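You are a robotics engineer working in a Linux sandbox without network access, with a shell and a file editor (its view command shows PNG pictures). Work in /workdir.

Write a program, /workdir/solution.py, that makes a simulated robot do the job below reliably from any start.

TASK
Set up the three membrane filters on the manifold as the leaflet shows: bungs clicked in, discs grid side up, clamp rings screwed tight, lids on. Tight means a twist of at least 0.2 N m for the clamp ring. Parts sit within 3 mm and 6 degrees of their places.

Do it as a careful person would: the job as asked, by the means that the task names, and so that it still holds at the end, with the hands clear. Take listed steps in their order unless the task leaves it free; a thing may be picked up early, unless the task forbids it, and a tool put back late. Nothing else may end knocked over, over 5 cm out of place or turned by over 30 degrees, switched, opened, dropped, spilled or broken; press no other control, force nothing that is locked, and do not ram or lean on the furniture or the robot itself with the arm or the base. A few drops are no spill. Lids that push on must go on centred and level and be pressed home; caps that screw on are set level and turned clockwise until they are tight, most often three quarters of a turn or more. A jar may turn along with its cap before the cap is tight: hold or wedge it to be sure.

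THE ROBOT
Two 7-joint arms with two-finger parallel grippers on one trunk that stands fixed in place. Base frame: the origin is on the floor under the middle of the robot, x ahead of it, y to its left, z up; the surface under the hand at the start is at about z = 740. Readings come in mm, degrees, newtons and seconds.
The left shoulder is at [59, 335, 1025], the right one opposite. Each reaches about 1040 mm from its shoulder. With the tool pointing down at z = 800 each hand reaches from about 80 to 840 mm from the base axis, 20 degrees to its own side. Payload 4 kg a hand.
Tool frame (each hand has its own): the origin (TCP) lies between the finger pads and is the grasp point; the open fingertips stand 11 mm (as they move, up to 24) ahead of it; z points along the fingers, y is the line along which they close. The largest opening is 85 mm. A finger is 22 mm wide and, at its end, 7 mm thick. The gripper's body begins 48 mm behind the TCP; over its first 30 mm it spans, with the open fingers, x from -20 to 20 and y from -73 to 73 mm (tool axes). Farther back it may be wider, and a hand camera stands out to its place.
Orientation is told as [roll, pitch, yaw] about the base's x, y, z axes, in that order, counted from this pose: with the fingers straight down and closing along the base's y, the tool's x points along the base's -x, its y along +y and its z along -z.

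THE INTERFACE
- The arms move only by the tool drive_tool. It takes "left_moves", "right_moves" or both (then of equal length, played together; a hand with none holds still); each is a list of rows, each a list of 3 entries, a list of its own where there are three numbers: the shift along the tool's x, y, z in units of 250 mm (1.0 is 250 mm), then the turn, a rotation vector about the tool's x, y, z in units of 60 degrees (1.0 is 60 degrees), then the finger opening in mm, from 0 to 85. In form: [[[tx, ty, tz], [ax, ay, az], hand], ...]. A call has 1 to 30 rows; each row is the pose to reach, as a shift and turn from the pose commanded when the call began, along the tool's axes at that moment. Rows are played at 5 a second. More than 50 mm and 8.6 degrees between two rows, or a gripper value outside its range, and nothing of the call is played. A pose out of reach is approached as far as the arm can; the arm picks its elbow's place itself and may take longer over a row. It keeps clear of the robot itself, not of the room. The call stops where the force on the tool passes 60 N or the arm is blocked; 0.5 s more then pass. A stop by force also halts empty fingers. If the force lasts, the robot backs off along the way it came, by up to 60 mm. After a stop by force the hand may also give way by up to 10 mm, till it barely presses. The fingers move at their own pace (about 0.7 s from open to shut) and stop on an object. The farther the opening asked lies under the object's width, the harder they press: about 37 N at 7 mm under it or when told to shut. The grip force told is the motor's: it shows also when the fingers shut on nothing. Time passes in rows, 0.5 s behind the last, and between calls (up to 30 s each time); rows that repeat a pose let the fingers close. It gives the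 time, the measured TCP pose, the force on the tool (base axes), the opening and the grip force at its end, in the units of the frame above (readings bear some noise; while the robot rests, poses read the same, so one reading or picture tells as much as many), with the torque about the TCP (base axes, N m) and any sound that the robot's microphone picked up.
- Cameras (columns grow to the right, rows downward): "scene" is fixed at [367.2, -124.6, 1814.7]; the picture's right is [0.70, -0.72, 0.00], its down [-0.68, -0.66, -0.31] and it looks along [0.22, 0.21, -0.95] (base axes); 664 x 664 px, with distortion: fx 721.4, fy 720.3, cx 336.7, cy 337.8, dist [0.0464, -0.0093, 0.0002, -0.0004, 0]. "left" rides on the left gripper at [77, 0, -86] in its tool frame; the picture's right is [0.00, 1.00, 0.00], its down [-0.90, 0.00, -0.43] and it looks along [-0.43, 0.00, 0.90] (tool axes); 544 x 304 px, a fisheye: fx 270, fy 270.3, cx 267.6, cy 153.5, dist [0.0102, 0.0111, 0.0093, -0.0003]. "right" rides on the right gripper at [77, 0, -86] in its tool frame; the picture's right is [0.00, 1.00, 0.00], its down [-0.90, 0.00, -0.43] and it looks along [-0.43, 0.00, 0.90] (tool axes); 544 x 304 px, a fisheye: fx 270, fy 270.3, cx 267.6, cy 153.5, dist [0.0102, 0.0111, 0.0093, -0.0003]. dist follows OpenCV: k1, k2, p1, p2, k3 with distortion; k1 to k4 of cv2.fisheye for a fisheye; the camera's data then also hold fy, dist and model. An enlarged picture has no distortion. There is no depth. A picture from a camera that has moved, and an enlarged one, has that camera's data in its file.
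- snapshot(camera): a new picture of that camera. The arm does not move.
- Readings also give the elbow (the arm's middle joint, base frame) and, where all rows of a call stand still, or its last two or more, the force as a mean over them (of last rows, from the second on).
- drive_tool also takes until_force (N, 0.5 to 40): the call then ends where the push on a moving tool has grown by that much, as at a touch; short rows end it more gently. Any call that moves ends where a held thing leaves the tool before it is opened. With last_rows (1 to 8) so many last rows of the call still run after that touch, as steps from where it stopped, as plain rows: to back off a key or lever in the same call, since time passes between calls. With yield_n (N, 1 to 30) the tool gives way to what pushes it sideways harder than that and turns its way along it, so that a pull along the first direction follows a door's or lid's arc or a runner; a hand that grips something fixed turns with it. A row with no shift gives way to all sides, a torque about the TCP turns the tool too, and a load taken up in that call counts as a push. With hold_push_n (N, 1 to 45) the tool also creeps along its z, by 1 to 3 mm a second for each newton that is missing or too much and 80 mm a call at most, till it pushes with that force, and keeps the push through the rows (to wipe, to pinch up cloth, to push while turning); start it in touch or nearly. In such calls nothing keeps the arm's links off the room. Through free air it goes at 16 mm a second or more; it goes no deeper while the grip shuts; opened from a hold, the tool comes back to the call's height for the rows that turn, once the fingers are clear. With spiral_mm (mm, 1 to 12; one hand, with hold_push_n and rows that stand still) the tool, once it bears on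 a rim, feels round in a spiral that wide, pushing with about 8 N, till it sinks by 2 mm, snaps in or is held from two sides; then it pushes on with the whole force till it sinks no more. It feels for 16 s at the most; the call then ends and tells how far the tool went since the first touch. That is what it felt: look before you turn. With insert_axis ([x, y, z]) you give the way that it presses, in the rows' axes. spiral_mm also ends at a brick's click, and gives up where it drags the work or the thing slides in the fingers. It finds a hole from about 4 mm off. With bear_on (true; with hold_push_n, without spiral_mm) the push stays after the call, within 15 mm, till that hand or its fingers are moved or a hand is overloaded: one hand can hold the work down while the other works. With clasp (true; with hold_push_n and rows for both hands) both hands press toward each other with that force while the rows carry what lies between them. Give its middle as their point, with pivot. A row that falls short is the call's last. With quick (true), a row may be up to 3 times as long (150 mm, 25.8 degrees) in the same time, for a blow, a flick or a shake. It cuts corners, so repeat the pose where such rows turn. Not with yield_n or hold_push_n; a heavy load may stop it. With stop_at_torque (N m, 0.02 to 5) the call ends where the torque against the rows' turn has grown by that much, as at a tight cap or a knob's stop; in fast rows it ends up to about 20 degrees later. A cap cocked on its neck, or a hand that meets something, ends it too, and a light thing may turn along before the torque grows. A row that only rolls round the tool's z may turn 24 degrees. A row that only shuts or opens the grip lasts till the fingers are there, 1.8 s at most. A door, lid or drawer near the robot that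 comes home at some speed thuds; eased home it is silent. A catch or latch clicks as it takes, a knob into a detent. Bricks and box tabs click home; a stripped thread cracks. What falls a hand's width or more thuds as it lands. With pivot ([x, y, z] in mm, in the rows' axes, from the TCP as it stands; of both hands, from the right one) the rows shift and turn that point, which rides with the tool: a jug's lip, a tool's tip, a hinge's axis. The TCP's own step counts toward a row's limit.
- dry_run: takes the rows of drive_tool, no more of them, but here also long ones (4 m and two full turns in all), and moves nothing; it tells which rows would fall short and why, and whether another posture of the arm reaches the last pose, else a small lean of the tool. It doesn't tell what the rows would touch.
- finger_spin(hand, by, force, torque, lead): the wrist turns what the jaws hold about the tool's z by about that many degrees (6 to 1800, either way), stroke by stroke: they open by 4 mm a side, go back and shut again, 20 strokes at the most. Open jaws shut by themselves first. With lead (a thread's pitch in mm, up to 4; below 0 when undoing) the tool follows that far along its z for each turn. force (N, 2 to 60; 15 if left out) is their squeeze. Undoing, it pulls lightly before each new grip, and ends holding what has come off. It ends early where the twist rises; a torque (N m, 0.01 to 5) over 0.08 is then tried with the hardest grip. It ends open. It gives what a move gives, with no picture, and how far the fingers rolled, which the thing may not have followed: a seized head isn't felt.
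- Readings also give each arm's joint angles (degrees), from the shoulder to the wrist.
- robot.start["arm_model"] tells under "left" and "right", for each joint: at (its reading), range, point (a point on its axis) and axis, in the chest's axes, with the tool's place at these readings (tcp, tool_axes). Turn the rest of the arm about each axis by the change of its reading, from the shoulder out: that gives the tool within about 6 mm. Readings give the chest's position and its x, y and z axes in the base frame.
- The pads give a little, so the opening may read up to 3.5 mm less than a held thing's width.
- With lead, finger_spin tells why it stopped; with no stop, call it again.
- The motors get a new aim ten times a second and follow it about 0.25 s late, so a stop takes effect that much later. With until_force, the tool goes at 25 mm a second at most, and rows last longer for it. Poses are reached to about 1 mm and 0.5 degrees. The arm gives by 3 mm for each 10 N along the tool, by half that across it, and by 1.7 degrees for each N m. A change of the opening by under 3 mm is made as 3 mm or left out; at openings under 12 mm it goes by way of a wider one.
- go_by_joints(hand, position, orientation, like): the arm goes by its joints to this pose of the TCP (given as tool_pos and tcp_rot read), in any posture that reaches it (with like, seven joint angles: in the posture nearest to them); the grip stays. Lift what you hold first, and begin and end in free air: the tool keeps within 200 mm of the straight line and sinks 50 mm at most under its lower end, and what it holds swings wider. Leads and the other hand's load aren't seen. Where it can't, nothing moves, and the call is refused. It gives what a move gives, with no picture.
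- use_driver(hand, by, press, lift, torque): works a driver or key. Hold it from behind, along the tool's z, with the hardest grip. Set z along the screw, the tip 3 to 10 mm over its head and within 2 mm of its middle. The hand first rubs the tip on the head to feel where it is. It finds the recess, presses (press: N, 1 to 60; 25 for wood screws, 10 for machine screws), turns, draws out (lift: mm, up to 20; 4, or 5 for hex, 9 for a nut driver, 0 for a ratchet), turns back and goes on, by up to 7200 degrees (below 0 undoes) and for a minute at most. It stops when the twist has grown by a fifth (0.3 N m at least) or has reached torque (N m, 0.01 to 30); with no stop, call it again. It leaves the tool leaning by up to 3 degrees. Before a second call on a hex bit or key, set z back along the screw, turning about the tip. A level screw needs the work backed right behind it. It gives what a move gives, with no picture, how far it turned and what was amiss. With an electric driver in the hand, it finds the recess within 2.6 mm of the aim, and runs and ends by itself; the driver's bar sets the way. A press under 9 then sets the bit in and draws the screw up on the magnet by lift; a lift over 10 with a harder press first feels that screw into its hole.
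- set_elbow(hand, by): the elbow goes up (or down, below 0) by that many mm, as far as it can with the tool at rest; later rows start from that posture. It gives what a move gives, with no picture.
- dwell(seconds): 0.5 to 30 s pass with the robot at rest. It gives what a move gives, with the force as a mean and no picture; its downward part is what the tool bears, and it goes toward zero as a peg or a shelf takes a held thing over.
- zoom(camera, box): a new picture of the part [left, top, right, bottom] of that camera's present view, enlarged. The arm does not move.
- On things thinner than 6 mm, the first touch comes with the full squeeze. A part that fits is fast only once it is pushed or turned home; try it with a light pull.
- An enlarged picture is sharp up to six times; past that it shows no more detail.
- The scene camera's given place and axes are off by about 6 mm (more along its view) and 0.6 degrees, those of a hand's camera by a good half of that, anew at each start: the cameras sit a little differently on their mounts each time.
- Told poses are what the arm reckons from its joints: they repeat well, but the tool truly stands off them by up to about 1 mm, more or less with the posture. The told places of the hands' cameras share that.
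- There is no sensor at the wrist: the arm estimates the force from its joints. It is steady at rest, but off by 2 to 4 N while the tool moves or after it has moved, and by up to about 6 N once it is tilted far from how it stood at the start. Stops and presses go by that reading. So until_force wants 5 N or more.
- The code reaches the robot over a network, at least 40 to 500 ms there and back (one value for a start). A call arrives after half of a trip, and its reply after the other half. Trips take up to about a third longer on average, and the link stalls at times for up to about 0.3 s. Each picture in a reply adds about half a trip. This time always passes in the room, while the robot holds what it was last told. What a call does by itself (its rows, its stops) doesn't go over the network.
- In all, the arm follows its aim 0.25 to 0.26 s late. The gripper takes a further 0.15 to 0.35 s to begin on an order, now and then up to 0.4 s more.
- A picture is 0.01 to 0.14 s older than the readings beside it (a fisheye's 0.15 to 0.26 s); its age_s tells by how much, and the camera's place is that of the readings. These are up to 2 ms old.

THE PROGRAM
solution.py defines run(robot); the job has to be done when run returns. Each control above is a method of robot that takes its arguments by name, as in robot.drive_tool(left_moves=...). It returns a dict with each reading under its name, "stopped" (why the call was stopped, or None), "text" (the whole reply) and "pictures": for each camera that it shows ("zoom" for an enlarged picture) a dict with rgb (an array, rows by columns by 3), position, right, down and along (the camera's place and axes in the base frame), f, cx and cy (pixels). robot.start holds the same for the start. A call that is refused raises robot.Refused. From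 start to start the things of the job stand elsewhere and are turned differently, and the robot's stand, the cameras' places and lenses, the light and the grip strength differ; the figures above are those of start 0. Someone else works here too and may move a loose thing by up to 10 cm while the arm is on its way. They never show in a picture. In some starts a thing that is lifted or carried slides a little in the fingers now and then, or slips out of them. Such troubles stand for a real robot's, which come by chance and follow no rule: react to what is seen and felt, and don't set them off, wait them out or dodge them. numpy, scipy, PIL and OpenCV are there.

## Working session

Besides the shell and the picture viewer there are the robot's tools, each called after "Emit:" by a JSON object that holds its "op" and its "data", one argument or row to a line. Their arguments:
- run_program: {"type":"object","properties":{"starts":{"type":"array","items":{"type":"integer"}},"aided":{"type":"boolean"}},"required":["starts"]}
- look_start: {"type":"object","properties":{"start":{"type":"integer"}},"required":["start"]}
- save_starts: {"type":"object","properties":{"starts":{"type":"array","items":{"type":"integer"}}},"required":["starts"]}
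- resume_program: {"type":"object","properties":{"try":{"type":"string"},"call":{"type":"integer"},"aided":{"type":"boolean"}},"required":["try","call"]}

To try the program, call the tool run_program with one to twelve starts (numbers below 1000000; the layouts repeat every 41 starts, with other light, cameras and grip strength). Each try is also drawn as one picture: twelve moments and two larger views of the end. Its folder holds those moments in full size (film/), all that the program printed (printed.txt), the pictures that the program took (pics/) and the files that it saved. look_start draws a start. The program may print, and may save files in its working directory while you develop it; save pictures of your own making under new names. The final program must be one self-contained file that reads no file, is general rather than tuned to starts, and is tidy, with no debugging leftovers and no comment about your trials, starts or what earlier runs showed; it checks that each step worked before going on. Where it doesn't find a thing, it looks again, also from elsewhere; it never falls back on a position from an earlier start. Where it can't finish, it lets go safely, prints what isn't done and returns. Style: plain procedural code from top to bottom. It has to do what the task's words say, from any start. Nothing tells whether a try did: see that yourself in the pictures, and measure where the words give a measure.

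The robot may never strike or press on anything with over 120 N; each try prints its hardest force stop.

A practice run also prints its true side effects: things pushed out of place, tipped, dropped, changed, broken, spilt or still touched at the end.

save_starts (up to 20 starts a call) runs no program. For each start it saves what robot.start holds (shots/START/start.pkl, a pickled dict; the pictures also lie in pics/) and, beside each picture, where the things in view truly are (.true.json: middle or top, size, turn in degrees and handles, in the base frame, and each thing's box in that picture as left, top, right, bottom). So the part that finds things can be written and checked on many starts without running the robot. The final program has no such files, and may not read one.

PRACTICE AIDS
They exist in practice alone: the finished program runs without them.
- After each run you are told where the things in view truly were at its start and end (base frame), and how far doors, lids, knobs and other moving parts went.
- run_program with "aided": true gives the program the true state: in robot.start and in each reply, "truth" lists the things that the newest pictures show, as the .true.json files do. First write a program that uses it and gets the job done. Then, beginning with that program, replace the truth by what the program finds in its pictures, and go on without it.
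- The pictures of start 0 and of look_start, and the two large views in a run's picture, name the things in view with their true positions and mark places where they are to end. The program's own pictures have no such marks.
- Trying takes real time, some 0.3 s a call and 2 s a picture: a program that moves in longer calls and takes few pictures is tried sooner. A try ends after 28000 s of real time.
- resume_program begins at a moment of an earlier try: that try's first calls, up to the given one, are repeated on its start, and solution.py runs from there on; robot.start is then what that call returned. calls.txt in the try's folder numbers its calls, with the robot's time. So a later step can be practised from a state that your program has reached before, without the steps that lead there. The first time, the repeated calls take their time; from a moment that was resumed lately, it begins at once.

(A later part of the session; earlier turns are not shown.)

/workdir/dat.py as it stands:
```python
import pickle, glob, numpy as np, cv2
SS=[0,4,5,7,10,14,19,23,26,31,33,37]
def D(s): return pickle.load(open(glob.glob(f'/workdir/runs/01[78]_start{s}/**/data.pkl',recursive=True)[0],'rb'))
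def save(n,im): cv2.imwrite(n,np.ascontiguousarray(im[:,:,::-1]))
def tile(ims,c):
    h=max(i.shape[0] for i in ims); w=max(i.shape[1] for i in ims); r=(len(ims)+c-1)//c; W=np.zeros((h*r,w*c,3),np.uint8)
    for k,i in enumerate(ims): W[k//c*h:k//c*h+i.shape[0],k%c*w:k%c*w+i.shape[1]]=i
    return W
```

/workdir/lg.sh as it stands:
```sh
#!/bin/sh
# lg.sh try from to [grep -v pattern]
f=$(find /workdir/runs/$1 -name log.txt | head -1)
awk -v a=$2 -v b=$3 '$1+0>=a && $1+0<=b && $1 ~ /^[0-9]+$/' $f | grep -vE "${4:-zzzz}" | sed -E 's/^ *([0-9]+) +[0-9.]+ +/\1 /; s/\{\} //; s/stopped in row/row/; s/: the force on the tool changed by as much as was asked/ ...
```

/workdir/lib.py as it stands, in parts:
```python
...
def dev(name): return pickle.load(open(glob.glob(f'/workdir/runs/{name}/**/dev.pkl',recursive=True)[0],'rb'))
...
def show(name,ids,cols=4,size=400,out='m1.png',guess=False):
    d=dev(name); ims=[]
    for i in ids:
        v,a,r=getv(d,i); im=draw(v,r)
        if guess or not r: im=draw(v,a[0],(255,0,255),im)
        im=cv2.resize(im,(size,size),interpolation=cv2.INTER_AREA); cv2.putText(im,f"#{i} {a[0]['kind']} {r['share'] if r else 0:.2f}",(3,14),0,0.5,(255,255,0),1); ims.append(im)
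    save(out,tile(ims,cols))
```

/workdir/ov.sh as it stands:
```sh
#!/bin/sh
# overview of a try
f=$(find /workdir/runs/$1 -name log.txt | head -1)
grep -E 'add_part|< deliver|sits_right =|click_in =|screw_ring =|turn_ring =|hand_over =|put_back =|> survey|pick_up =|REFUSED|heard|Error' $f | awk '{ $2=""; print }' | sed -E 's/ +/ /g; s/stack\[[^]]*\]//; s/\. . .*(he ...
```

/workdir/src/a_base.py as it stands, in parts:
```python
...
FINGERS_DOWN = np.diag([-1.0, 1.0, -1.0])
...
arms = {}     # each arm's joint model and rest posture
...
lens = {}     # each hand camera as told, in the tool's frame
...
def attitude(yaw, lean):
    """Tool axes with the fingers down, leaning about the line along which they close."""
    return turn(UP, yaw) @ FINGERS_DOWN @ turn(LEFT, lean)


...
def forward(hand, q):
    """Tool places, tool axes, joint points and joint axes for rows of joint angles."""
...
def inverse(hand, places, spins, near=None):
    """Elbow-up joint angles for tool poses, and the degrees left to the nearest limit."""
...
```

```bash
cd /workdir; grep -E '^ *(627|628|629) ' runs/021_start23/log.txt | cut -c1-200; grep -E '^ *(926|983|1014|1072) ' runs/021_start5/log.txt | cut -c1-200;  grep -E '^ *(48[5-9]|49[0-7]) ' runs/021_start33/log.txt | cut -c1-250; sed -n '626,630p' runs/021_start23/calls.txt | cut -c1-400; python -c "
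from lib import *
show('021_start23',[83,102],4,400)"
```

```text
 627 1049.8   . d r [339.7, -430.2, 1155.0] [0.0, -0.1, 179.8] F [-0.6, 0.3, -0.5] op 56.0 0.0 q3 3.9 
 628 1050.6   . g r [677.0, 215.1, 835.7] [-1.5, 82.1, 178.7] F [-1.4, -1.8, -2.4] op 56.0 0.1 q3 0.9 
 628 1059.4  < travel  right [60.2 78.5 0.0 58.4 -72.9 -64.1 41.2] = True
 629 1059.4   . g l [759.0, 215.0, 961.8] [-0.1, 9.9, -135.8] F [0.0, 1.2, 1.9] op 66.1 0.0 q3 4.0 
 629 1063.5  < travel  left [12.9 60.2 0.0 23.9 8.4 90.4 -56.4] = True
 926 1398.1   . g r [548.7, 199.5, 946.3] [0.1, 81.7, -179.9] F [-0.4, 1.5, -0.3] op 55.6 0.1 q3 0.4 
 983 1535.1   . g r [339.0, -430.0, 1119.6] [-0.1, 0.1, -179.9] F [0.0, -0.5, 0.0] op 56.1 0.1 q3 8.9 
 983 1543.9  < travel  right [-19.9 -2.3 0.0 95.2 0.0 87.1 19.9] = True
 983 1543.9 < screw_ring = True
 983 1543.9 > add_part  ring stack[628.7 104.0 0.0]
 983 1543.9  > fetch  ring stack[628.7 104.0 0.0]
 983 1543.9   > pick_up  ring@[469.0 -107.0 740.0]^[0.0 0.0] sc1.03 stack[628.7 104.0 0.0]
 983 1543.9    > reach_for  ring@[469.0 -107.0 740.0]^[0.0 0.0] sc1.03 stack[628.7 104.0 0.0]
 983 1543.9     < plan_grasp ring@[469.0 -107.0 740.0]^[0.0 0.0] sc1.03 stack[628.7 104.0 0.0] (left,right) = (left,0,0,[46.8 49.1 0.0 67.7 -0.0 63.2 -1.8])
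1014 1582.3   . g r [548.3, 103.7, 995.3] [-1.2, 82.0, 179.0] F [-0.3, 3.6, -1.9] op 56.1 0.0 q3 1.4 
1072 1723.8   . g r [339.8, -430.0, 1120.0] [-0.1, 0.3, -179.7] F [-0.2, 0.1, 0.5] op 56.1 0.0 q3 10.4 
1072 1732.6  < travel  right [-19.9 -2.3 0.0 95.2 0.0 87.1 19.9] = True
1072 1732.6 < screw_ring = True
1072 1732.6 > add_part  ring stack[627.5 8.9 0.0]
1072 1732.6  > fetch  ring stack[627.5 8.9 0.0]
1072 1732.6   > pick_up  ring@[367.0 -221.0 740.0]^[0.0 0.0] sc1.03 stack[627.5 8.9 0.0]
1072 1732.6    > reach_for  ring@[367.0 -221.0 740.0]^[0.0 0.0] sc1.03 stack[627.5 8.9 0.0]
1072 1732.6     < plan_grasp ring@[367.0 -221.0 740.0]^[0.0 0.0] sc1.03 stack[627.5 8.9 0.0] (left,right) = (left,0,0,[60.8 53.6 0.0 58.0 -0.0 68.4 -0.8])
 485  701.9  . d l [748.8, 194.6, 958.0] [-0.8, 12.2, 150.3] F [-1.1, 0.5, -0.3] op 66.0 0.1 q3 -0.2 
 486  704.0  . d r [340.1, -430.1, 1120.1] [-0.1, 0.1, -179.8] F [-1.7, -2.0, -0.4] op 56.1 0.0 q3 7.6 
 487  705.2   . g l [329.3, 300.0, 1109.7] [-0.1, 0.0, 179.8] F [-0.8, -0.1, -0.7] op 66.0 0.0 q3 1.2 
 487  708.5  < travel  left [6.1 -5.7 0.0 100.0 -0.0 85.6 -6.1] = True
 488  708.5   . d r [340.1, -430.1, 1189.7] [0.0, 0.2, -179.8] F [-1.8, -0.8, -2.8] op 56.1 0.1 q3 7.9 
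 489  709.6   . g r [711.6, 232.3, 931.0] [-28.8, 73.9, 160.2] F [1.0, 0.1, 2.9] op 56.1 0.1 q3 -0.5 STOP stopped (right hand): the force on the tool passed its limit at 62 N (the readings are from after the stop); the commanded pose is now the measu
 489  717.1  < travel  right [60.2 76.2 0.0 65.4 -70.8 -65.5 36.3] = False
 489  717.1 < screw_ring = False
 489  717.1 > screw_ring  stack[747.9 194.7 0.0]
 489  717.1  < plan_screwing stack[747.9 194.7 0.0] = (left,list17,[15.1 60.6 0.0 23.0 9.2 92.4 -66.3],[60.2 76.2 0.0 65.4 -70.8 -65.5 36.3],[734.9 194.7 826.0])
 490  717.1   . g r [666.2, 196.4, 842.6] [-1.8, 81.9, 178.2] F [-0.4, -0.9, -4.3] op 56.1 0.1 q3 0.0 
 490  719.1  < travel  right [60.2 76.2 0.0 65.4 -70.8 -65.5 36.3] = False
 490  719.1 < screw_ring = False
 490  719.1 > screw_ring  stack[747.9 194.7 0.0]
 490  719.1  < plan_screwing stack[747.9 194.7 0.0] = (left,list17,[15.1 60.6 0.0 23.0 9.2 92.4 -66.3],[60.2 76.2 0.0 65.4 -70.8 -65.5 36.3],[734.9 194.7 826.0])
 491  719.1   . g r [666.0, 194.7, 836.4] [0.7, 82.0, -179.2] F [-0.4, 0.3, -4.6] op 56.1 0.0 q3 0.2 
 491  720.2  < travel  right [60.2 76.2 0.0 65.4 -70.8 -65.5 36.3] = True
 492  720.2   . g l [748.7, 194.7, 961.7] [-0.3, 10.0, -128.0] F [-1.1, -0.5, -0.7] op 66.0 0.1 q3 3.1 
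 492  724.6  < travel  left [15.1 60.6 0.0 23.0 9.2 92.4 -66.3] = True
 493  724.6  . d l [748.6, 194.7, 962.0] [-0.3, 10.0, -128.0] F [-1.1, -0.5, -0.8] op 66.0 0.1 q3 3.0 
 494  725.4   < locate {} funnel@[747.9 194.7 854.0]^[0.0 0.0] 8 0.50 = None #101
 494  725.4  < measure_stack  left funnel stack[747.9 194.7 0.0] = False
 495  725.4   . g l [329.7, 299.9, 1109.9] [0.1, 0.2, -179.9] F [0.1, -0.6, -0.8] op 66.0 0.0 q3 -1.2 
 495  729.9  < travel  left [6.1 -5.7 0.0 100.0 -0.0 85.6 -6.1] = True
 496  729.9   . g r [340.5, -429.8, 1230.4] [-0.1, 0.2, -180.0] F [1.0, -0.3, 0.1] op 56.1 0.1 q3 6.5 
 497  739.5   . d r [340.1, -429.8, 1120.0] [-0.1, 0.2, -179.9] F [-2.9, -0.2, 0.6] op 56.1 0.1 q3 6.1 
 497  740.9  < travel  right [-19.9 -2.3 0.0 95.1 -0.0 87.1 19.9] = True
 497  740.9  > survey 
626 1049.8 s go_by_joints
627 1050.6 s drive_tool
628 1059.4 s go_by_joints
629 1063.5 s go_by_joints
630 1064.3 s drive_tool
```

View /workdir/m1.png

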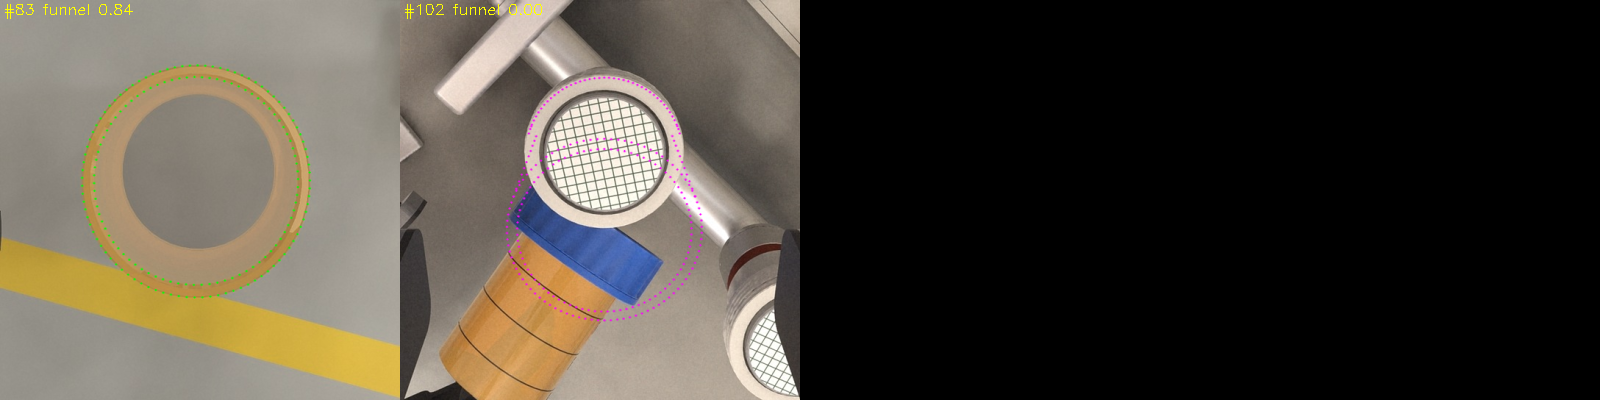

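```bash
cd /workdir; cat > t10.py <<'E'
from lib import *
d=dev('021_start33'); arms.update(d['arms']); lens.update(d['lens'])
h='right'
q0,_=inverse(h,np.array([[340.1,-430.1,1189.7]]),attitude(180,0),np.array([-19.9,-2.3,7.9,95,0,87,19.9])); q0=q0[0]
q1=np.array([60.2,76.2,0,65.4,-70.8,-65.5,36.3])
print(q0, arms[h]['range'].T)
P=np.linspace(q0,q1,21); pl,sp,_,_=forward(h,P)
for p,s in zip(pl,sp): print(p, Rotation.from_matrix(s@FINGERS_DOWN).as_euler('xyz',degrees=True))
E
python t10.py; cat runs/021_start33/calls.txt | sed -n '486,492p'; ls runs/021_start33/film
```

```text
[-11.64  -1.9    7.9   82.04   0.26  99.83  19.56] [[-175. -126. -175.    2. -175. -117. -175.]
 [ 175.  126.  175.  145.  175.  117.  175.]]
[ 340.23 -430.   1189.7 ] [ -0.  -0. 180.]
[ 408.76 -406.2  1174.81] [  -1.      5.95 -174.93]
[ 473.76 -373.56 1161.27] [  -1.96   11.94 -170.59]
[ 534.01 -333.65 1149.06] [  -2.94   17.91 -167.  ]
[ 588.62 -288.19 1138.  ] [  -3.97   23.8  -164.2 ]
[ 637.07 -238.94 1127.76] [  -5.1    29.54 -162.22]
[ 679.09 -187.59 1117.91] [  -6.4    35.08 -161.09]
[ 714.66 -135.69 1107.93] [  -7.91   40.34 -160.87]
[ 743.9   -84.64 1097.24] [  -9.69   45.27 -161.58]
[ 767.01  -35.63 1085.28] [ -11.75   49.81 -163.23]
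[ 784.23   10.33 1071.54] [ -14.09   53.91 -165.81]
[ 795.77   52.46 1055.61] [ -16.65   57.56 -169.21]
[ 801.81   90.09 1037.24] [ -19.28   60.77 -173.28]
[ 802.49  122.75 1016.35] [ -21.78   63.61 -177.75]
[797.88 150.05 993.09] [-23.86  66.15 177.69]
[788.07 171.74 967.82] [-25.23  68.54 173.41]
[773.14 187.66 941.1 ] [-25.54  70.9  169.82]
[753.2  197.79 913.66] [-24.39  73.38 167.39]
[728.45 202.21 886.4 ] [-21.13  76.06 166.85]
[699.12 201.16 860.23] [-14.33  78.99 169.71]
[665.54 195.05 836.11] [ -0.07  82.01 179.95]
486 705.2 s drive_tool
487 708.5 s go_by_joints
488 709.6 s drive_tool
489 717.1 s go_by_joints
490 719.1 s go_by_joints
491 720.2 s go_by_joints
492 724.6 s go_by_joints
00_0s.png
01_73s.png
02_112s.png
03_203s.png
04_316s.png
05_447s.png
06_681s.png
07_882s.png
08_1091s.png
09_1353s.png
10_1582s.png
11_1901s.png
```

```bash
cd /workdir; ./lg.sh 021_start14 480 488; ./lg.sh 021_start14 505 526 '^[0-9]+ \. |travel'; ./lg.sh 021_start14 610 617; ./lg.sh 021_start14 664 665; ./lg.sh 021_start14 760 790 '^[0-9]+ \. |travel'; grep -A1 '< find_parts' runs/021_start14/log.txt | grep -E '^      ' | grep -oE '(funnel|disc)@[^|]*' | tr '\n' ' ' | fold -w 220 | head -20
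```

```text
480 < locate disc@[452.9 297.0 754.9]^[-0.0 -0.0] sh0.66 6 1 = disc@[452.3 296.9 754.3]^[0.4 0.1] sh0.66 #107
480 < locate disc@[452.3 296.9 755.0]^[0.0 0.0] 3 0.50 = disc@[452.8 297.0 755.0]^[-0.1 0.0] sh0.68 #108
480 < shows_grid disc@[452.8 297.0 755.0]^[-0.1 0.0] sh0.68 = True
481 . d l [452.8,297.2,789.8] [0.2,0.2,179.8] F [-0.7,1.6,-0.1] op 52.7 0.0 
481 < reach_for = (left,0,0)
482 . d l [453.2,297.2,782.4] [0.2,0.2,179.8] F [0.6,-0.1,1.0] op 52.7 0.1 
483 . d l [452.6,297.2,777.8] [0.2,0.1,179.8] F [0.3,0.4,0.4] op 52.4 0.0 
483 < feel_along left [452.7 297.0 778.3] [-0.0 -0.0 -1.0] (4,0) 8 = -0.51
484 . d l [452.6,297.2,778.2] [0.2,0.2,179.8] F [0.5,0.6,0.6] op 38.1 15.9 
484 < close_on left disc@[452.8 297.0 755.0]^[-0.1 0.0] sh0.68 0 = True
485 . d l [452.9,297.1,853.7] [0.2,-0.1,179.8] F [-0.2,-0.3,-2.2] op 36.0 0.1 STOP row 5 (left hand): the held thing left the tool; the commanded pose is now the measured one
485 < pick_up = (left,0)
485 > put_back left [452.8 297.0 758.0]
486 . d l [452.7,297.1,853.5] [0.2,-0.2,179.8] F [-0.1,-0.2,-2.2] op 45.9 0.0 
487 . d l [453.2,297.1,923.8] [0.3,-0.1,179.8] F [-0.5,0.4,-0.9] op 45.9 0.1 
487 < put_back = None
487 < fetch = None
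487 > survey 
488 . g r [340.0,-429.6,1120.4] [0.0,0.0,-180.0] F [-2.3,0.3,0.8] op 70.0 0.1 
488 < travel right [-19.9 -2.3 0.0 95.2 -0.0 87.1 19.9] = True
506 . g l [624.9,-144.9,1089.8] [0.0,32.0,180.0] F [1.3,0.3,-0.6] op 84.7 0.0 
507 < find_manifold list9 = True
507 < find_parts list9 = None 
507 < survey = None
507 > fetch disc stack[646.0 127.0 0.0]
507 > pick_up disc@[451.0 247.0 755.0]^[0.0 0.0] stack[646.0 127.0 0.0]
507 > reach_for disc@[451.0 247.0 755.0]^[0.0 0.0] stack[646.0 127.0 0.0]
507 < plan_grasp disc@[451.0 247.0 755.0]^[0.0 0.0] stack[646.0 127.0 0.0] (left,right) = (left,0,0,[11.9 27.3 0.0 111.5 -0.0 41.2 3.2])
508 . g r [340.2,-429.7,1120.3] [0.0,0.0,-180.0] F [-1.0,0.6,0.9] op 70.0 0.0 
509 . d l [625.0,-144.8,1089.9] [0.1,31.9,180.0] F [1.3,0.4,-0.5] op 52.0 0.0 
510 . g l [450.8,246.9,853.1] [0.0,0.1,164.8] F [1.4,0.3,0.0] op 52.0 0.0 
511 . d l [450.9,246.9,852.8] [0.0,0.1,164.8] F [1.4,0.4,-0.2] op 52.0 0.1 
512 < locate disc@[451.0 247.0 755.0]^[0.0 0.0] 14 1 = disc@[447.4 250.0 740.6]^[0.5 -0.1] sh0.63 #109
512 < locate disc@[451.0 247.0 755.0]^[0.0 0.0] 14 18 [1.0 0.0 -0.0 -0.0 1.0 0.0] = disc@[447.2 250.1 740.2]^[1.0 -0.3] sh0.65 #110
512 < shows_grid disc@[447.4 250.0 740.6]^[0.5 -0.1] sh0.63 = True
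512 < plan_grasp disc@[447.4 250.0 740.6]^[0.5 -0.1] sh0.63 stack[646.0 127.0 0.0] (left,right) = (left,0,0,[11.6 27.1 0.0 111.8 0.0 41.6 3.4])
513 . g r [340.2,-429.7,1120.3] [0.0,0.0,-180.0] F [-0.7,0.4,0.8] op 70.0 0.1 
514 . g l [447.6,249.3,852.8] [0.1,-0.4,164.8] F [1.1,1.2,-1.2] op 52.0 0.0 
515 . d l [447.7,249.3,852.9] [0.1,-0.4,164.8] F [1.1,1.2,-1.2] op 52.0 0.2 
516 < locate disc@[447.4 250.0 740.6]^[0.5 -0.1] sh0.63 14 1 = disc@[447.3 250.3 739.8]^[0.8 -0.2] sh0.62 #111
516 < locate disc@[447.4 250.0 740.6]^[0.5 -0.1] sh0.63 14 18 [1.0 0.0 -0.0 0.0 1.0 0.0] = disc@[447.2 250.3 739.7]^[1.0 -0.2] sh0.62 #112
516 < shows_grid disc@[447.3 250.3 739.8]^[0.8 -0.2] sh0.62 = True
517 . d l [447.6,250.3,775.1] [0.1,-0.6,164.8] F [0.6,1.2,0.5] op 52.0 0.0 
518 . d l [447.6,250.3,775.1] [0.1,-0.6,164.8] F [0.6,1.2,0.5] op 52.0 0.0 
519 < locate disc@[447.3 250.3 739.8]^[0.8 -0.2] sh0.62 6 1 = disc@[447.4 250.0 740.8]^[1.0 -0.0] sh0.67 #113
519 < locate disc@[447.3 250.3 739.8]^[0.8 -0.2] sh0.62 6 18 [1.0 0.0 -0.0 0.0 1.0 0.0] = disc@[447.3 250.0 740.7]^[1.1 0.2] sh0.63 #114
519 < shows_grid disc@[447.4 250.0 740.8]^[1.0 -0.0] sh0.67 = True
520 . d l [447.5,250.5,776.2] [0.2,-1.1,164.8] F [0.8,0.7,-0.5] op 52.0 0.2 
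520 < reach_for = (left,0,0)
521 . d l [448.2,250.1,769.7] [0.0,-1.0,164.8] F [-0.3,0.1,4.4] op 52.0 1.0 
522 . d l [448.2,250.2,769.6] [-0.2,-1.0,164.9] F [-0.5,1.9,2.2] op 52.0 0.5 TOUCH
523 . d l [448.0,250.0,769.7] [-0.1,-0.7,165.0] F [-0.2,0.3,-0.3] op 52.0 0.1 TOUCH
523 < feel_along left [447.8 250.0 764.1] [-0.0 -0.0 -1.0] (4,0) 8 = 5.59
524 . d l [447.6,250.0,845.1] [0.1,-1.0,165.0] F [-0.5,1.1,-0.8] op 52.0 0.0 
524 < pick_up = None
524 < fetch = None
524 > survey 
525 . g r [340.2,-429.7,1120.3] [0.0,0.0,180.0] F [-0.9,-0.9,1.1] op 70.0 0.1 
526 . d l [447.5,250.0,844.7] [0.1,-1.1,165.0] F [-0.4,1.1,-0.6] op 84.7 0.1 
610 . d l [669.1,-106.5,833.4] [-0.5,11.6,149.8] F [1.4,0.3,-0.5] op 57.5 0.1 
610 < reach_for = (left,0,12)
611 . d l [669.6,-106.3,807.1] [-0.5,11.6,149.8] F [0.5,0.5,1.6] op 57.5 0.1 
612 . d l [669.4,-106.2,803.2] [-0.5,11.6,149.8] F [-0.2,1.5,0.9] op 57.5 0.0 
612 < feel_along left [669.7 -106.2 803.8] [-0.0 -0.0 -1.0] (4,0) 8 = -0.55
613 . d l [669.4,-106.4,803.7] [-0.5,11.7,149.8] F [0.0,1.4,0.4] op 43.5 18.0 
613 < close_on left funnel@[669.4 -105.6 739.8]^[0.2 -0.5] sh0.75 0 = True
614 . d l [669.4,-105.6,877.7] [-0.5,11.5,149.8] F [0.3,2.0,-0.6] op 43.5 18.5 
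614 < pick_up = (left,0)
614 > deliver left stack[634.4 221.3 0.0]
615 . d l [669.1,-105.5,948.5] [-0.5,11.6,149.8] F [0.0,0.6,-0.8] op 38.8 0.0 heard: thud STOP row 2 (left hand): the held thing left the tool; the commanded pose is now the measured one
615 < travel left [9.6 28.6 0.0 89.0 -1.5 50.4 7.1] = False
615 < deliver = False
615 > put_back left [669.5 -105.9 771.8]
616 . d l [669.2,-105.7,948.4] [-0.5,11.7,149.8] F [-0.2,1.3,-0.4] op 49.0 0.0 
617 . d l [667.8,-105.2,991.7] [-0.5,12.0,149.8] F [0.9,0.7,-2.0] op 49.3 0.1 left hand out of reach,approached as far as the arm can: row 3 (row 3: joint 4 at its end (1 is at the should 
617 < put_back = None
617 < fetch = None
617 > survey 
664 < locate funnel@[631.5 221.3 854.0]^[0.0 0.0] 4 2 () = funnel@[632.7 221.3 854.4]^[-0.5 0.5] sh0.86 #144
664 < sits_right = True
664 < add_part = True
664 > add_part funnel stack[646.0 130.0 0.0]
664 > fetch funnel stack[646.0 130.0 0.0]
664 > pick_up funnel@[717.9 -252.9 764.6]^[69.9 20.0]v stack[646.0 130.0 0.0]
664 > reach_for funnel@[717.9 -252.9 764.6]^[69.9 20.0]v stack[646.0 130.0 0.0]
664 < plan_grasp funnel@[717.9 -252.9 764.6]^[69.9 20.0]v stack[646.0 130.0 0.0] (left,right) = None
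664 < reach_for = None
664 < pick_up = None
664 < fetch = None
664 > survey 
665 . g r [340.2,-429.7,1120.3] [0.0,0.0,-180.0] F [-2.1,-1.0,0.7] op 70.0 0.1 
665 < travel right [-19.9 -2.3 0.0 95.2 -0.0 87.1 19.9] = True
760 < find_manifold list9 = True
760 < find_parts list9 = None 
760 < survey = None
760 > fetch funnel stack[646.0 127.0 0.0]
760 > pick_up funnel@[457.0 -218.0 740.0]^[0.0 0.0] stack[646.0 127.0 0.0]
760 > reach_for funnel@[457.0 -218.0 740.0]^[0.0 0.0] stack[646.0 127.0 0.0]
760 < plan_grasp funnel@[457.0 -218.0 740.0]^[0.0 0.0] stack[646.0 127.0 0.0] (left,right) = (right,0,-42,[20.5 56.5 0.0 62.9 6.5 102.1 8.4])
761 . g l [329.2,299.3,1110.1] [0.0,0.1,-179.9] F [1.8,0.9,-1.0] op 85.3 0.0 
762 . d r [340.2,-429.7,1120.3] [0.0,0.0,-180.0] F [-2.3,-0.6,0.6] op 58.1 0.1 
763 . g r [465.1,-212.3,872.4] [0.1,-42.1,-149.9] F [-2.7,-0.2,1.6] op 58.1 0.0 
764 . d r [465.2,-212.6,872.8] [0.1,-42.0,-150.0] F [-2.6,-0.5,1.7] op 58.1 0.0 
765 < locate funnel@[457.0 -218.0 740.0]^[0.0 0.0] 14 1 = funnel@[457.2 -216.0 739.8]^[0.1 0.0] sh0.71 #145
765 < locate funnel@[457.0 -218.0 740.0]^[0.0 0.0] 14 18 [1.0 0.0 -0.0 -0.0 1.0 0.0] = funnel@[457.2 -216.0 739.8]^[0.1 0.0] sh0.71 #146
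765 < locate funnel@[457.0 -218.0 804.0]^[-0.0 -0.0]v 14 3 = funnel@[445.8 -222.3 795.8]^[0.4 0.2]v sh0.69 #147
766 . d r [465.7,-210.9,833.5] [0.1,-42.2,-150.0] F [-1.6,1.4,2.1] op 58.1 0.0 
767 . d r [465.7,-211.0,833.9] [0.1,-42.1,-150.0] F [-1.8,1.4,1.8] op 58.1 0.0 
768 < locate funnel@[457.2 -216.0 739.8]^[0.1 0.0] sh0.71 6 1 = funnel@[457.2 -215.9 739.8]^[0.2 0.1] sh0.71 #148
768 < locate funnel@[457.2 -216.0 739.8]^[0.1 0.0] sh0.71 6 18 [1.0 0.0 -0.0 -0.0 1.0 -0.0] = funnel@[457.2 -215.9 739.8]^[0.2 0.1] sh0.70 #149
768 < locate funnel@[457.3 -216.0 803.8]^[-0.1 -0.0]v 6 3 = funnel@[455.9 -217.3 801.9]^[-2.7 -0.7]v sh0.51 #150
769 . d r [465.7,-211.0,833.8] [0.1,-42.1,-150.0] F [-1.9,1.5,1.8] op 58.1 0.1 
769 < reach_for = (right,0,-42)
770 . d r [465.6,-210.9,807.8] [0.1,-42.1,-150.0] F [-1.1,0.9,1.6] op 58.1 0.0 
771 . d r [465.9,-210.8,803.4] [0.1,-42.1,-150.0] F [-2.0,0.2,1.2] op 58.1 0.0 
771 < feel_along right [465.8 -211.0 803.6] [-0.0 -0.0 -1.0] (4,0) 8 = -0.20
772 . d r [466.0,-210.8,803.1] [0.0,-42.1,-150.0] F [-2.0,0.1,1.5] op 43.2 17.7 
772 < close_on right funnel@[457.2 -215.9 739.8]^[0.2 0.1] sh0.71 0 = True
773 . d r [465.4,-211.0,879.1] [0.0,-42.0,-150.0] F [-1.4,-0.1,-0.8] op 43.2 18.6 
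773 < pick_up = (right,0)
773 > deliver right stack[646.0 127.0 0.0]
774 . d r [465.4,-211.2,913.6] [0.0,-42.0,-150.0] F [-0.8,0.4,-0.6] op 43.2 18.0 
774 REFUSED go_by_joints it found no way there; nothing moved
775 . g r [545.4,-35.5,907.8] [-1.3,-22.7,152.7] F [-3.0,-1.1,0.1] op 43.2 18.0 
776 . g r [645.8,121.4,1015.4] [-0.2,-41.8,90.1] F [-2.5,-0.6,0.8] op 43.2 18.0 
777 . d r [646.8,121.1,945.5] [-0.2,-41.9,90.1] F [-2.8,-1.5,2.1] op 43.2 18.1 
778 . d r [646.5,121.1,945.4] [-0.1,-41.8,90.1] F [-2.9,-1.2,1.5] op 43.2 17.7 
779 < locate funnel@[647.0 131.0 882.2]^[-0.2 0.0] 5 4 = funnel@[646.3 131.7 882.1]^[-0.1 -0.2] sh0.82 #151
779 < locate funnel@[647.0 131.0 882.2]^[-0.2 0.0] 14 30 ([-1.0 -0.0 -0.0]) = funnel@[646.3 131.7 882.1]^[-0.1 -0.2] sh0.82 #152
779 < measure_load right = 0.18
780 < locate holder@[646.0 127.0 796.0]^[0.0 0.0] 8 0.50 = holder@[643.6 127.2 796.0]^[0.0 0.1] sh0.61 #153
780 < measure_stack right holder stack[643.6 127.3 0.0] = True
781 . d r [643.8,116.7,935.7] [-0.2,-41.8,90.1] F [-2.5,0.5,1.3] op 43.2 18.7 
782 . d r [643.4,117.4,921.3] [-0.1,-41.8,90.0] F [-4.3,-0.7,3.0] op 43.2 18.4 
783 . d r [643.6,116.7,917.3] [0.0,-42.0,90.0] F [-5.2,-0.9,7.9] op 43.2 18.6 
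783 < feel_along right [643.8 116.9 917.3] [-0.0 -0.0 -1.0] (4.00,-4) 6 = -0.05
784 . d r [643.6,116.8,917.3] [-0.1,-41.9,90.0] F [-4.5,-0.5,3.5] op 52.7 0.2 
785 . d r [644.1,116.2,962.3] [-0.1,-41.8,90.0] F [-4.4,-0.9,0.2] op 52.7 0.2 
785 < deliver = True
785 < fetch = right
785 > sits_right right funnel stack[643.6 127.3 0.0]
786 . d r [644.2,116.3,961.1] [-0.1,-41.8,90.0] F [-3.9,-0.3,1.2] op 69.7 0.1 
787 . d r [644.2,116.3,961.3] [-0.1,-41.9,90.0] F [-3.7,-0.3,1.3] op 69.7 0.0 
788 < locate funnel@[643.6 127.3 854.0]^[0.0 0.0] 4 2 () = funnel@[643.8 128.3 853.8]^[0.2 0.1] sh0.81 #154
788 < sits_right = True
788 < add_part = True
788 > add_part funnel stack[659.2 32.9 0.0]
788 > fetch funnel stack[659.2 32.9 0.0]
788 > pick_up funnel@[438.0 -236.0 764.6]^[-88.0 0.0]v stack[659.2 32.9 0.0]
788 > reach_for funnel@[438.0 -236.0 764.6]^[-88.0 0.0]v stack[659.2 32.9 0.0]
788 < plan_grasp funnel@[438.0 -236.0 764.6]^[-88.0 0.0]v stack[659.2 32.9 0.0] (left,right) = None
788 < reach_for = None
788 < pick_up = None
788 < fetch = None
788 > survey 
789 . g r [339.8,-430.0,1120.0] [-0.2,-0.1,-179.8] F [-0.9,0.4,0.6] op 70.0 0.0 
790 . g l [365.2,229.6,1054.3] [-0.2,-0.1,-180.0] F [-0.8,1.2,-0.6] op 85.3 0.0 
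funnel@[589.0 -218.0 740.0]^[0.0 0.0] sc1.08  funnel@[670.0 -107.0 740.0]^[0.0 0.0] sc1.02  funnel@[457.0 -221.0 740.0]^[0.0 0.0] sc0.98  disc@[454.0 298.0 755.0]^[0.0 0.0] sc1.11  disc@[526.0 292.0 755.0]^[0.0 0.0] sc1.
04  disc@[382.0 304.0 755.0]^[0.0 0.0] sc1.01  funnel@[589.0 -218.0 740.0]^[0.0 0.0] sc1.05  funnel@[670.0 -104.0 740.0]^[0.0 0.0] sc0.99  funnel@[457.0 -218.0 740.0]^[0.0 0.0] sc0.99  disc@[454.0 298.0 755.0]^[0.0 0.0] 
sc1.12  disc@[526.0 292.0 755.0]^[0.0 0.0] sc1.06  disc@[382.0 304.0 755.0]^[0.0 0.0] sc1.04  funnel@[670.0 -104.0 740.0]^[0.0 0.0] sc1.05  funnel@[589.0 -215.0 740.0]^[0.0 0.0] sc0.99  funnel@[457.0 -218.0 740.0]^[0.0 0
.0] sc0.98  disc@[382.0 304.0 755.0]^[0.0 0.0] sc1.09  disc@[454.0 298.0 755.0]^[0.0 0.0] sc1.08  disc@[526.0 292.0 755.0]^[0.0 0.0] sc1.05  funnel@[673.0 -104.0 740.0]^[0.0 0.0] sc1.02  funnel@[457.0 -215.0 740.0]^[0.0 
0.0] sc0.96  funnel@[592.0 -215.0 740.0]^[0.0 0.0] sc0.79  disc@[382.0 304.0 755.0]^[0.0 0.0] sc1.05  disc@[451.0 247.0 755.0]^[0.0 0.0] sc0.88 funnel@[589.0 -218.0 740.0]^[0.0 0.0] sc1.08  funnel@[457.0 -218.0 740.0]^[0
.0 0.0] sc1.02  funnel@[673.0 -110.0 740.0]^[0.0 0.0] sc0.92  disc@[448.0 250.0 740.0]^[0.0 0.0] sc1.12  disc@[382.0 304.0 755.0]^[0.0 0.0] sc1.02  funnel@[589.0 -215.0 740.0]^[0.0 0.0] sc1.03  funnel@[457.0 -218.0 740.0
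]^[0.0 0.0] sc0.98  funnel@[717.9 -252.9 764.6]^[69.9 20.0]v sc0.53 funnel@[457.0 -215.0 740.0]^[0.0 0.0] sc0.96  funnel@[717.9 -252.9 764.6]^[69.9 20.0]v sc0.49 funnel@[457.0 -218.0 740.0]^[0.0 0.0] sc1.00  funnel@[717.
9 -249.9 764.6]^[69.9 20.0]v sc0.51 funnel@[457.0 -218.0 740.0]^[0.0 0.0] sc0.99  funnel@[717.9 -252.9 764.6]^[69.9 20.0]v sc0.54 funnel@[457.0 -215.0 740.0]^[0.0 0.0] sc0.96  funnel@[717.9 -252.9 764.6]^[69.9 20.0]v sc0
.50 funnel@[457.0 -218.0 740.0]^[0.0 0.0] sc0.99  funnel@[438.0 -236.0 764.6]^[-88.0 0.0]v sc0.53 funnel@[717.9 -252.9 764.6]^[69.9 20.0]v sc0.55 funnel@[717.9 -252.9 764.6]^[69.9 20.0]v sc0.49 funnel@[717.9 -249.9 764.6
]^[69.9 20.0]v sc0.50 funnel@[717.9 -252.9 764.6]^[69.9 20.0]v sc0.57 funnel@[717.9 -249.9 764.6]^[69.9 20.0]v sc0.52 funnel@[717.9 -252.9 764.6]^[69.9 20.0]v sc0.55 
```

```bash
cd /workdir; ./ov.sh 021_start26 | cut -c1-700; ./ov.sh 021_start37 | cut -c1-500 | head -8;  for s in 0 4 10 19; do ./ov.sh 021_start$s | grep -E 'ring|False|None' | cut -c1-400; echo; done
```

```text
2 survey_room;77 survey_room
96 add_part bung ;109 pick_up=(left,0);119 deliver=True;122 sits_right=True;131 heard: snap;132 click_in=True;132 add_part=True
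132 add_part bung ;145 pick_up=(left,0);156 deliver=True;159 sits_right=True;169 heard: snap;170 click_in=True;170 add_part=True
170 add_part bung ;183 pick_up=(left,0);194 deliver=True;197 sits_right=True;205 heard: snap;206 click_in=True;206 add_part=True
206 add_part holder ;219 pick_up=(left,0);230 deliver=True;233 sits_right=True;233 add_part=True
233 add_part holder ;247 pick_up=(left,0);258 deliver=True;261 sits_right=True;261 add_part=True
261 add_part holder ;275 pick_up=(left,0);295 deliver=True;298 sits_right=True;298 add_part=True
298 add_part disc ;312 pick_up=(left,0);323 deliver=True;326 sits_right=True;326 add_part=True
326 add_part disc ;340 pick_up=(left,0);341 heard: thud STOP stopped (left hand): the held thing lef;341 deliver=False;343 put_back=None;343 survey;378 pick_up=(right,0);394 deliver=False;400 put_back=None;400 survey;439 pick_up=(left,1);441 put_back=None;441 survey;476 pick_up=(right,0);492 deliver=False;499 put_back=None;499 survey;535 pick_up=(right,0);551 deliver=False;558 put_back=None;558 survey;584 pick_up=None;584 survey;620 pick_up=None;620 survey;639 add_part=False
639 add_part disc ;654 pick_up=(right,0);663 REFUSED go_by_joints it found no way there; nothing move;664 REFUSED go_by_joints it found no way there; nothing move;665 REFUSED go_by_joints it found no way there; nothing move;666 REFUSED go_by_joints it found no way there; nothing move;677 deliver=True;680 sits_right=True;680 add_part=True
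680 add_part funnel ;692 pick_up=(right,0);702 deliver=True;705 sits_right=True;705 add_part=True
705 add_part funnel ;718 pick_up=(right,0);729 deliver=True;732 sits_right=True;732 add_part=True
732 add_part ring ;745 pick_up=(left,0);756 deliver=True;759 sits_right=True;759 add_part=True;811 turn_ring=True;819 screw_ring=True
819 add_part ring ;833 pick_up=(left,0);845 deliver=True;848 sits_right=True;848 add_part=True;907 turn_ring=True;916 screw_ring=True
916 add_part lid ;929 pick_up=(left,0);941 deliver=True;944 sits_right=True;944 add_part=True
944 add_part lid ;958 pick_up=(left,0);969 deliver=True;972 sits_right=True;972 add_part=True;
2 survey_room;69 survey_room
87 add_part bung ;99 pick_up=(left,0);131 REFUSED go_by_joints it found no way there; nothing move;161 deliver=False;170 put_back=None;170 survey;201 pick_up=(left,0);227 REFUSED go_by_joints it found no way there; nothing move;251 deliver=True;254 sits_right=True;265 heard: snap;266 click_in=True;266 add_part=True
266 add_part bung ;273 pick_up=None;273 survey;304 pick_up=(left,0);314 deliver=True;317 sits_right=True;326 heard: snap;327 click_in=True;327 add_part=True
327 add_part bung ;339 pick_up=(left,0);395 deliver=False;404 put_back=None;404 survey;436 pick_up=(left,0);498 deliver=False;500 put_back=None;500 survey;519 survey;537 survey;555 survey;573 survey;591 survey;609 add_part=False
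609 add_part holder ;621 pick_up=(left,0);631 deliver=True;634 sits_right=True;634 add_part=True
634 add_part holder ;647 pick_up=(left,0);659 deliver=True;662 sits_right=True;662 add_part=True
662 add_part disc ;675 pick_up=(left,0);686 deliver=True;689 sits_right=True;689 add_part=True
689 add_part disc ;702 pick_up=(left,0);713 deliver=True;716 sits_right=True;716 add_part=True
444 add_part ring ;457 pick_up=(left,0);468 deliver=True;471 sits_right=True;471 add_part=True;557 turn_ring=True;565 screw_ring=True
565 add_part ring ;577 pick_up=(right,0);588 deliver=True;591 sits_right=True;591 add_part=True;679 turn_ring=True;687 screw_ring=True
687 add_part ring ;699 pick_up=(right,0);709 deliver=True;712 sits_right=True;712 add_part=True;786 REFUSED drive_tool row 1 steps farther than a row can; n;787 REFUSED go_by_joints it found no way there; nothing move;787 REFUSED go_by_joints it found no way there; nothing move;787 REFUSED go_by_joints it found no way there; nothing move;

483 add_part ring ;496 pick_up=(left,0);508 deliver=True;511 sits_right=True;511 add_part=True;514 screw_ring=False;514 screw_ring=False;514 screw_ring=False
514 add_part ring ;527 pick_up=(left,0);539 deliver=True;542 sits_right=True;542 add_part=True;611 turn_ring=True;619 screw_ring=True
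619 add_part ring ;632 pick_up=(left,0);643 deliver=True;646 sits_right=True;646 add_part=True;731 turn_ring=False;739 screw_ring=False;785 turn_ring=True;793 screw_ring=True

145 add_part bung ;158 pick_up=(left,0);215 deliver=False;224 put_back=None;224 survey;257 pick_up=(left,0);268 deliver=True;271 sits_right=True;281 heard: snap;282 click_in=True;282 add_part=True
560 add_part funnel ;574 pick_up=(left,0);576 put_back=None;576 survey;609 pick_up=(left,0);620 deliver=True;623 sits_right=True;623 add_part=True
623 add_part ring ;638 pick_up=(left,0);650 deliver=True;653 sits_right=True;653 add_part=True;656 screw_ring=False;656 screw_ring=False;656 screw_ring=False
656 add_part ring ;669 pick_up=(left,0);680 deliver=True;683 sits_right=True;683 add_part=True;734 turn_ring=True;742 screw_ring=True
742 add_part ring ;755 pick_up=(left,0);766 deliver=True;769 sits_right=True;769 add_part=True;821 turn_ring=True;829 screw_ring=True

198 add_part bung ;211 pick_up=(right,0);284 deliver=False;291 put_back=None;291 survey;324 pick_up=(right,0);336 deliver=True;339 sits_right=True;351 heard: snap;352 click_in=True;352 add_part=True
522 add_part disc ;536 pick_up=(left,0);538 put_back=None;538 survey;571 pick_up=None;571 survey;604 pick_up=(left,0);615 deliver=True;618 sits_right=True;618 add_part=True
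700 add_part ring ;715 pick_up=(left,0);727 deliver=True;730 sits_right=True;730 add_part=True;782 turn_ring=True;790 screw_ring=True
790 add_part ring ;803 pick_up=(left,0);815 deliver=True;818 sits_right=True;818 add_part=True;869 turn_ring=True;877 screw_ring=True
877 add_part ring ;890 pick_up=(left,0);901 deliver=True;904 sits_right=True;904 add_part=True;957 turn_ring=False;965 screw_ring=False;983 turn_ring=True;991 screw_ring=True
```

```bash
cd /workdir; for f in runs/0{1,2}*/log.txt; do awk -v f=$f '/< close_on/{k=$6; t0=$2; n++; c=$1} /left the tool|held thing lef/{print f, "lift#" n, substr(k,1,40), "calls after", $1-c, "dt", $2-t0, $4, $5, $6,$7,$8}' $f; done; for f in runs/0{1,2}*/log.txt; do echo -n "$(grep -c '< close_on' $f) "; done
```

```text
runs/018_start10/log.txt lift#10 holder@[624.5 calls after 3 dt 2.8 g l [619.4, 323.4, 904.3]
runs/018_start10/log.txt lift#13 disc@[467.5 calls after 1 dt 0 d l [467.5, 340.1, 785.1]
runs/021_start0/log.txt lift#15 ring@[450.9 calls after 89 dt 182.4 g r [693.4, -209.4, 799.1]
runs/021_start10/log.txt lift#13 funnel@[508.3 calls after 1 dt 0 d l [507.7, -154.4, 859.9]
runs/021_start14/log.txt lift#10 disc@[452.8 calls after 1 dt 0 d l [452.9, 297.1, 853.7]
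runs/021_start14/log.txt lift#13 funnel@[669.4 calls after 2 dt 1.7 d l [669.1, -105.5, 948.5]
runs/021_start19/log.txt lift#12 disc@[374.0 calls after 1 dt 0 d l [374.2, 261.0, 855.4]
runs/021_start19/log.txt lift#19 ring@[376.0 calls after 67 dt 159.5 d r [658.8, -12.4, 882.6]
runs/021_start26/log.txt lift#8 disc@[335.8 calls after 2 dt 1.6 g l [370.9, 267.2, 869.2]
runs/021_start26/log.txt lift#10 disc@[367.9 calls after 1 dt 0 d l [368.1, 283.7, 795.4]
27 22 18 21 0 15 20 16 21 15 20 16 19 15 19 20 18 
```

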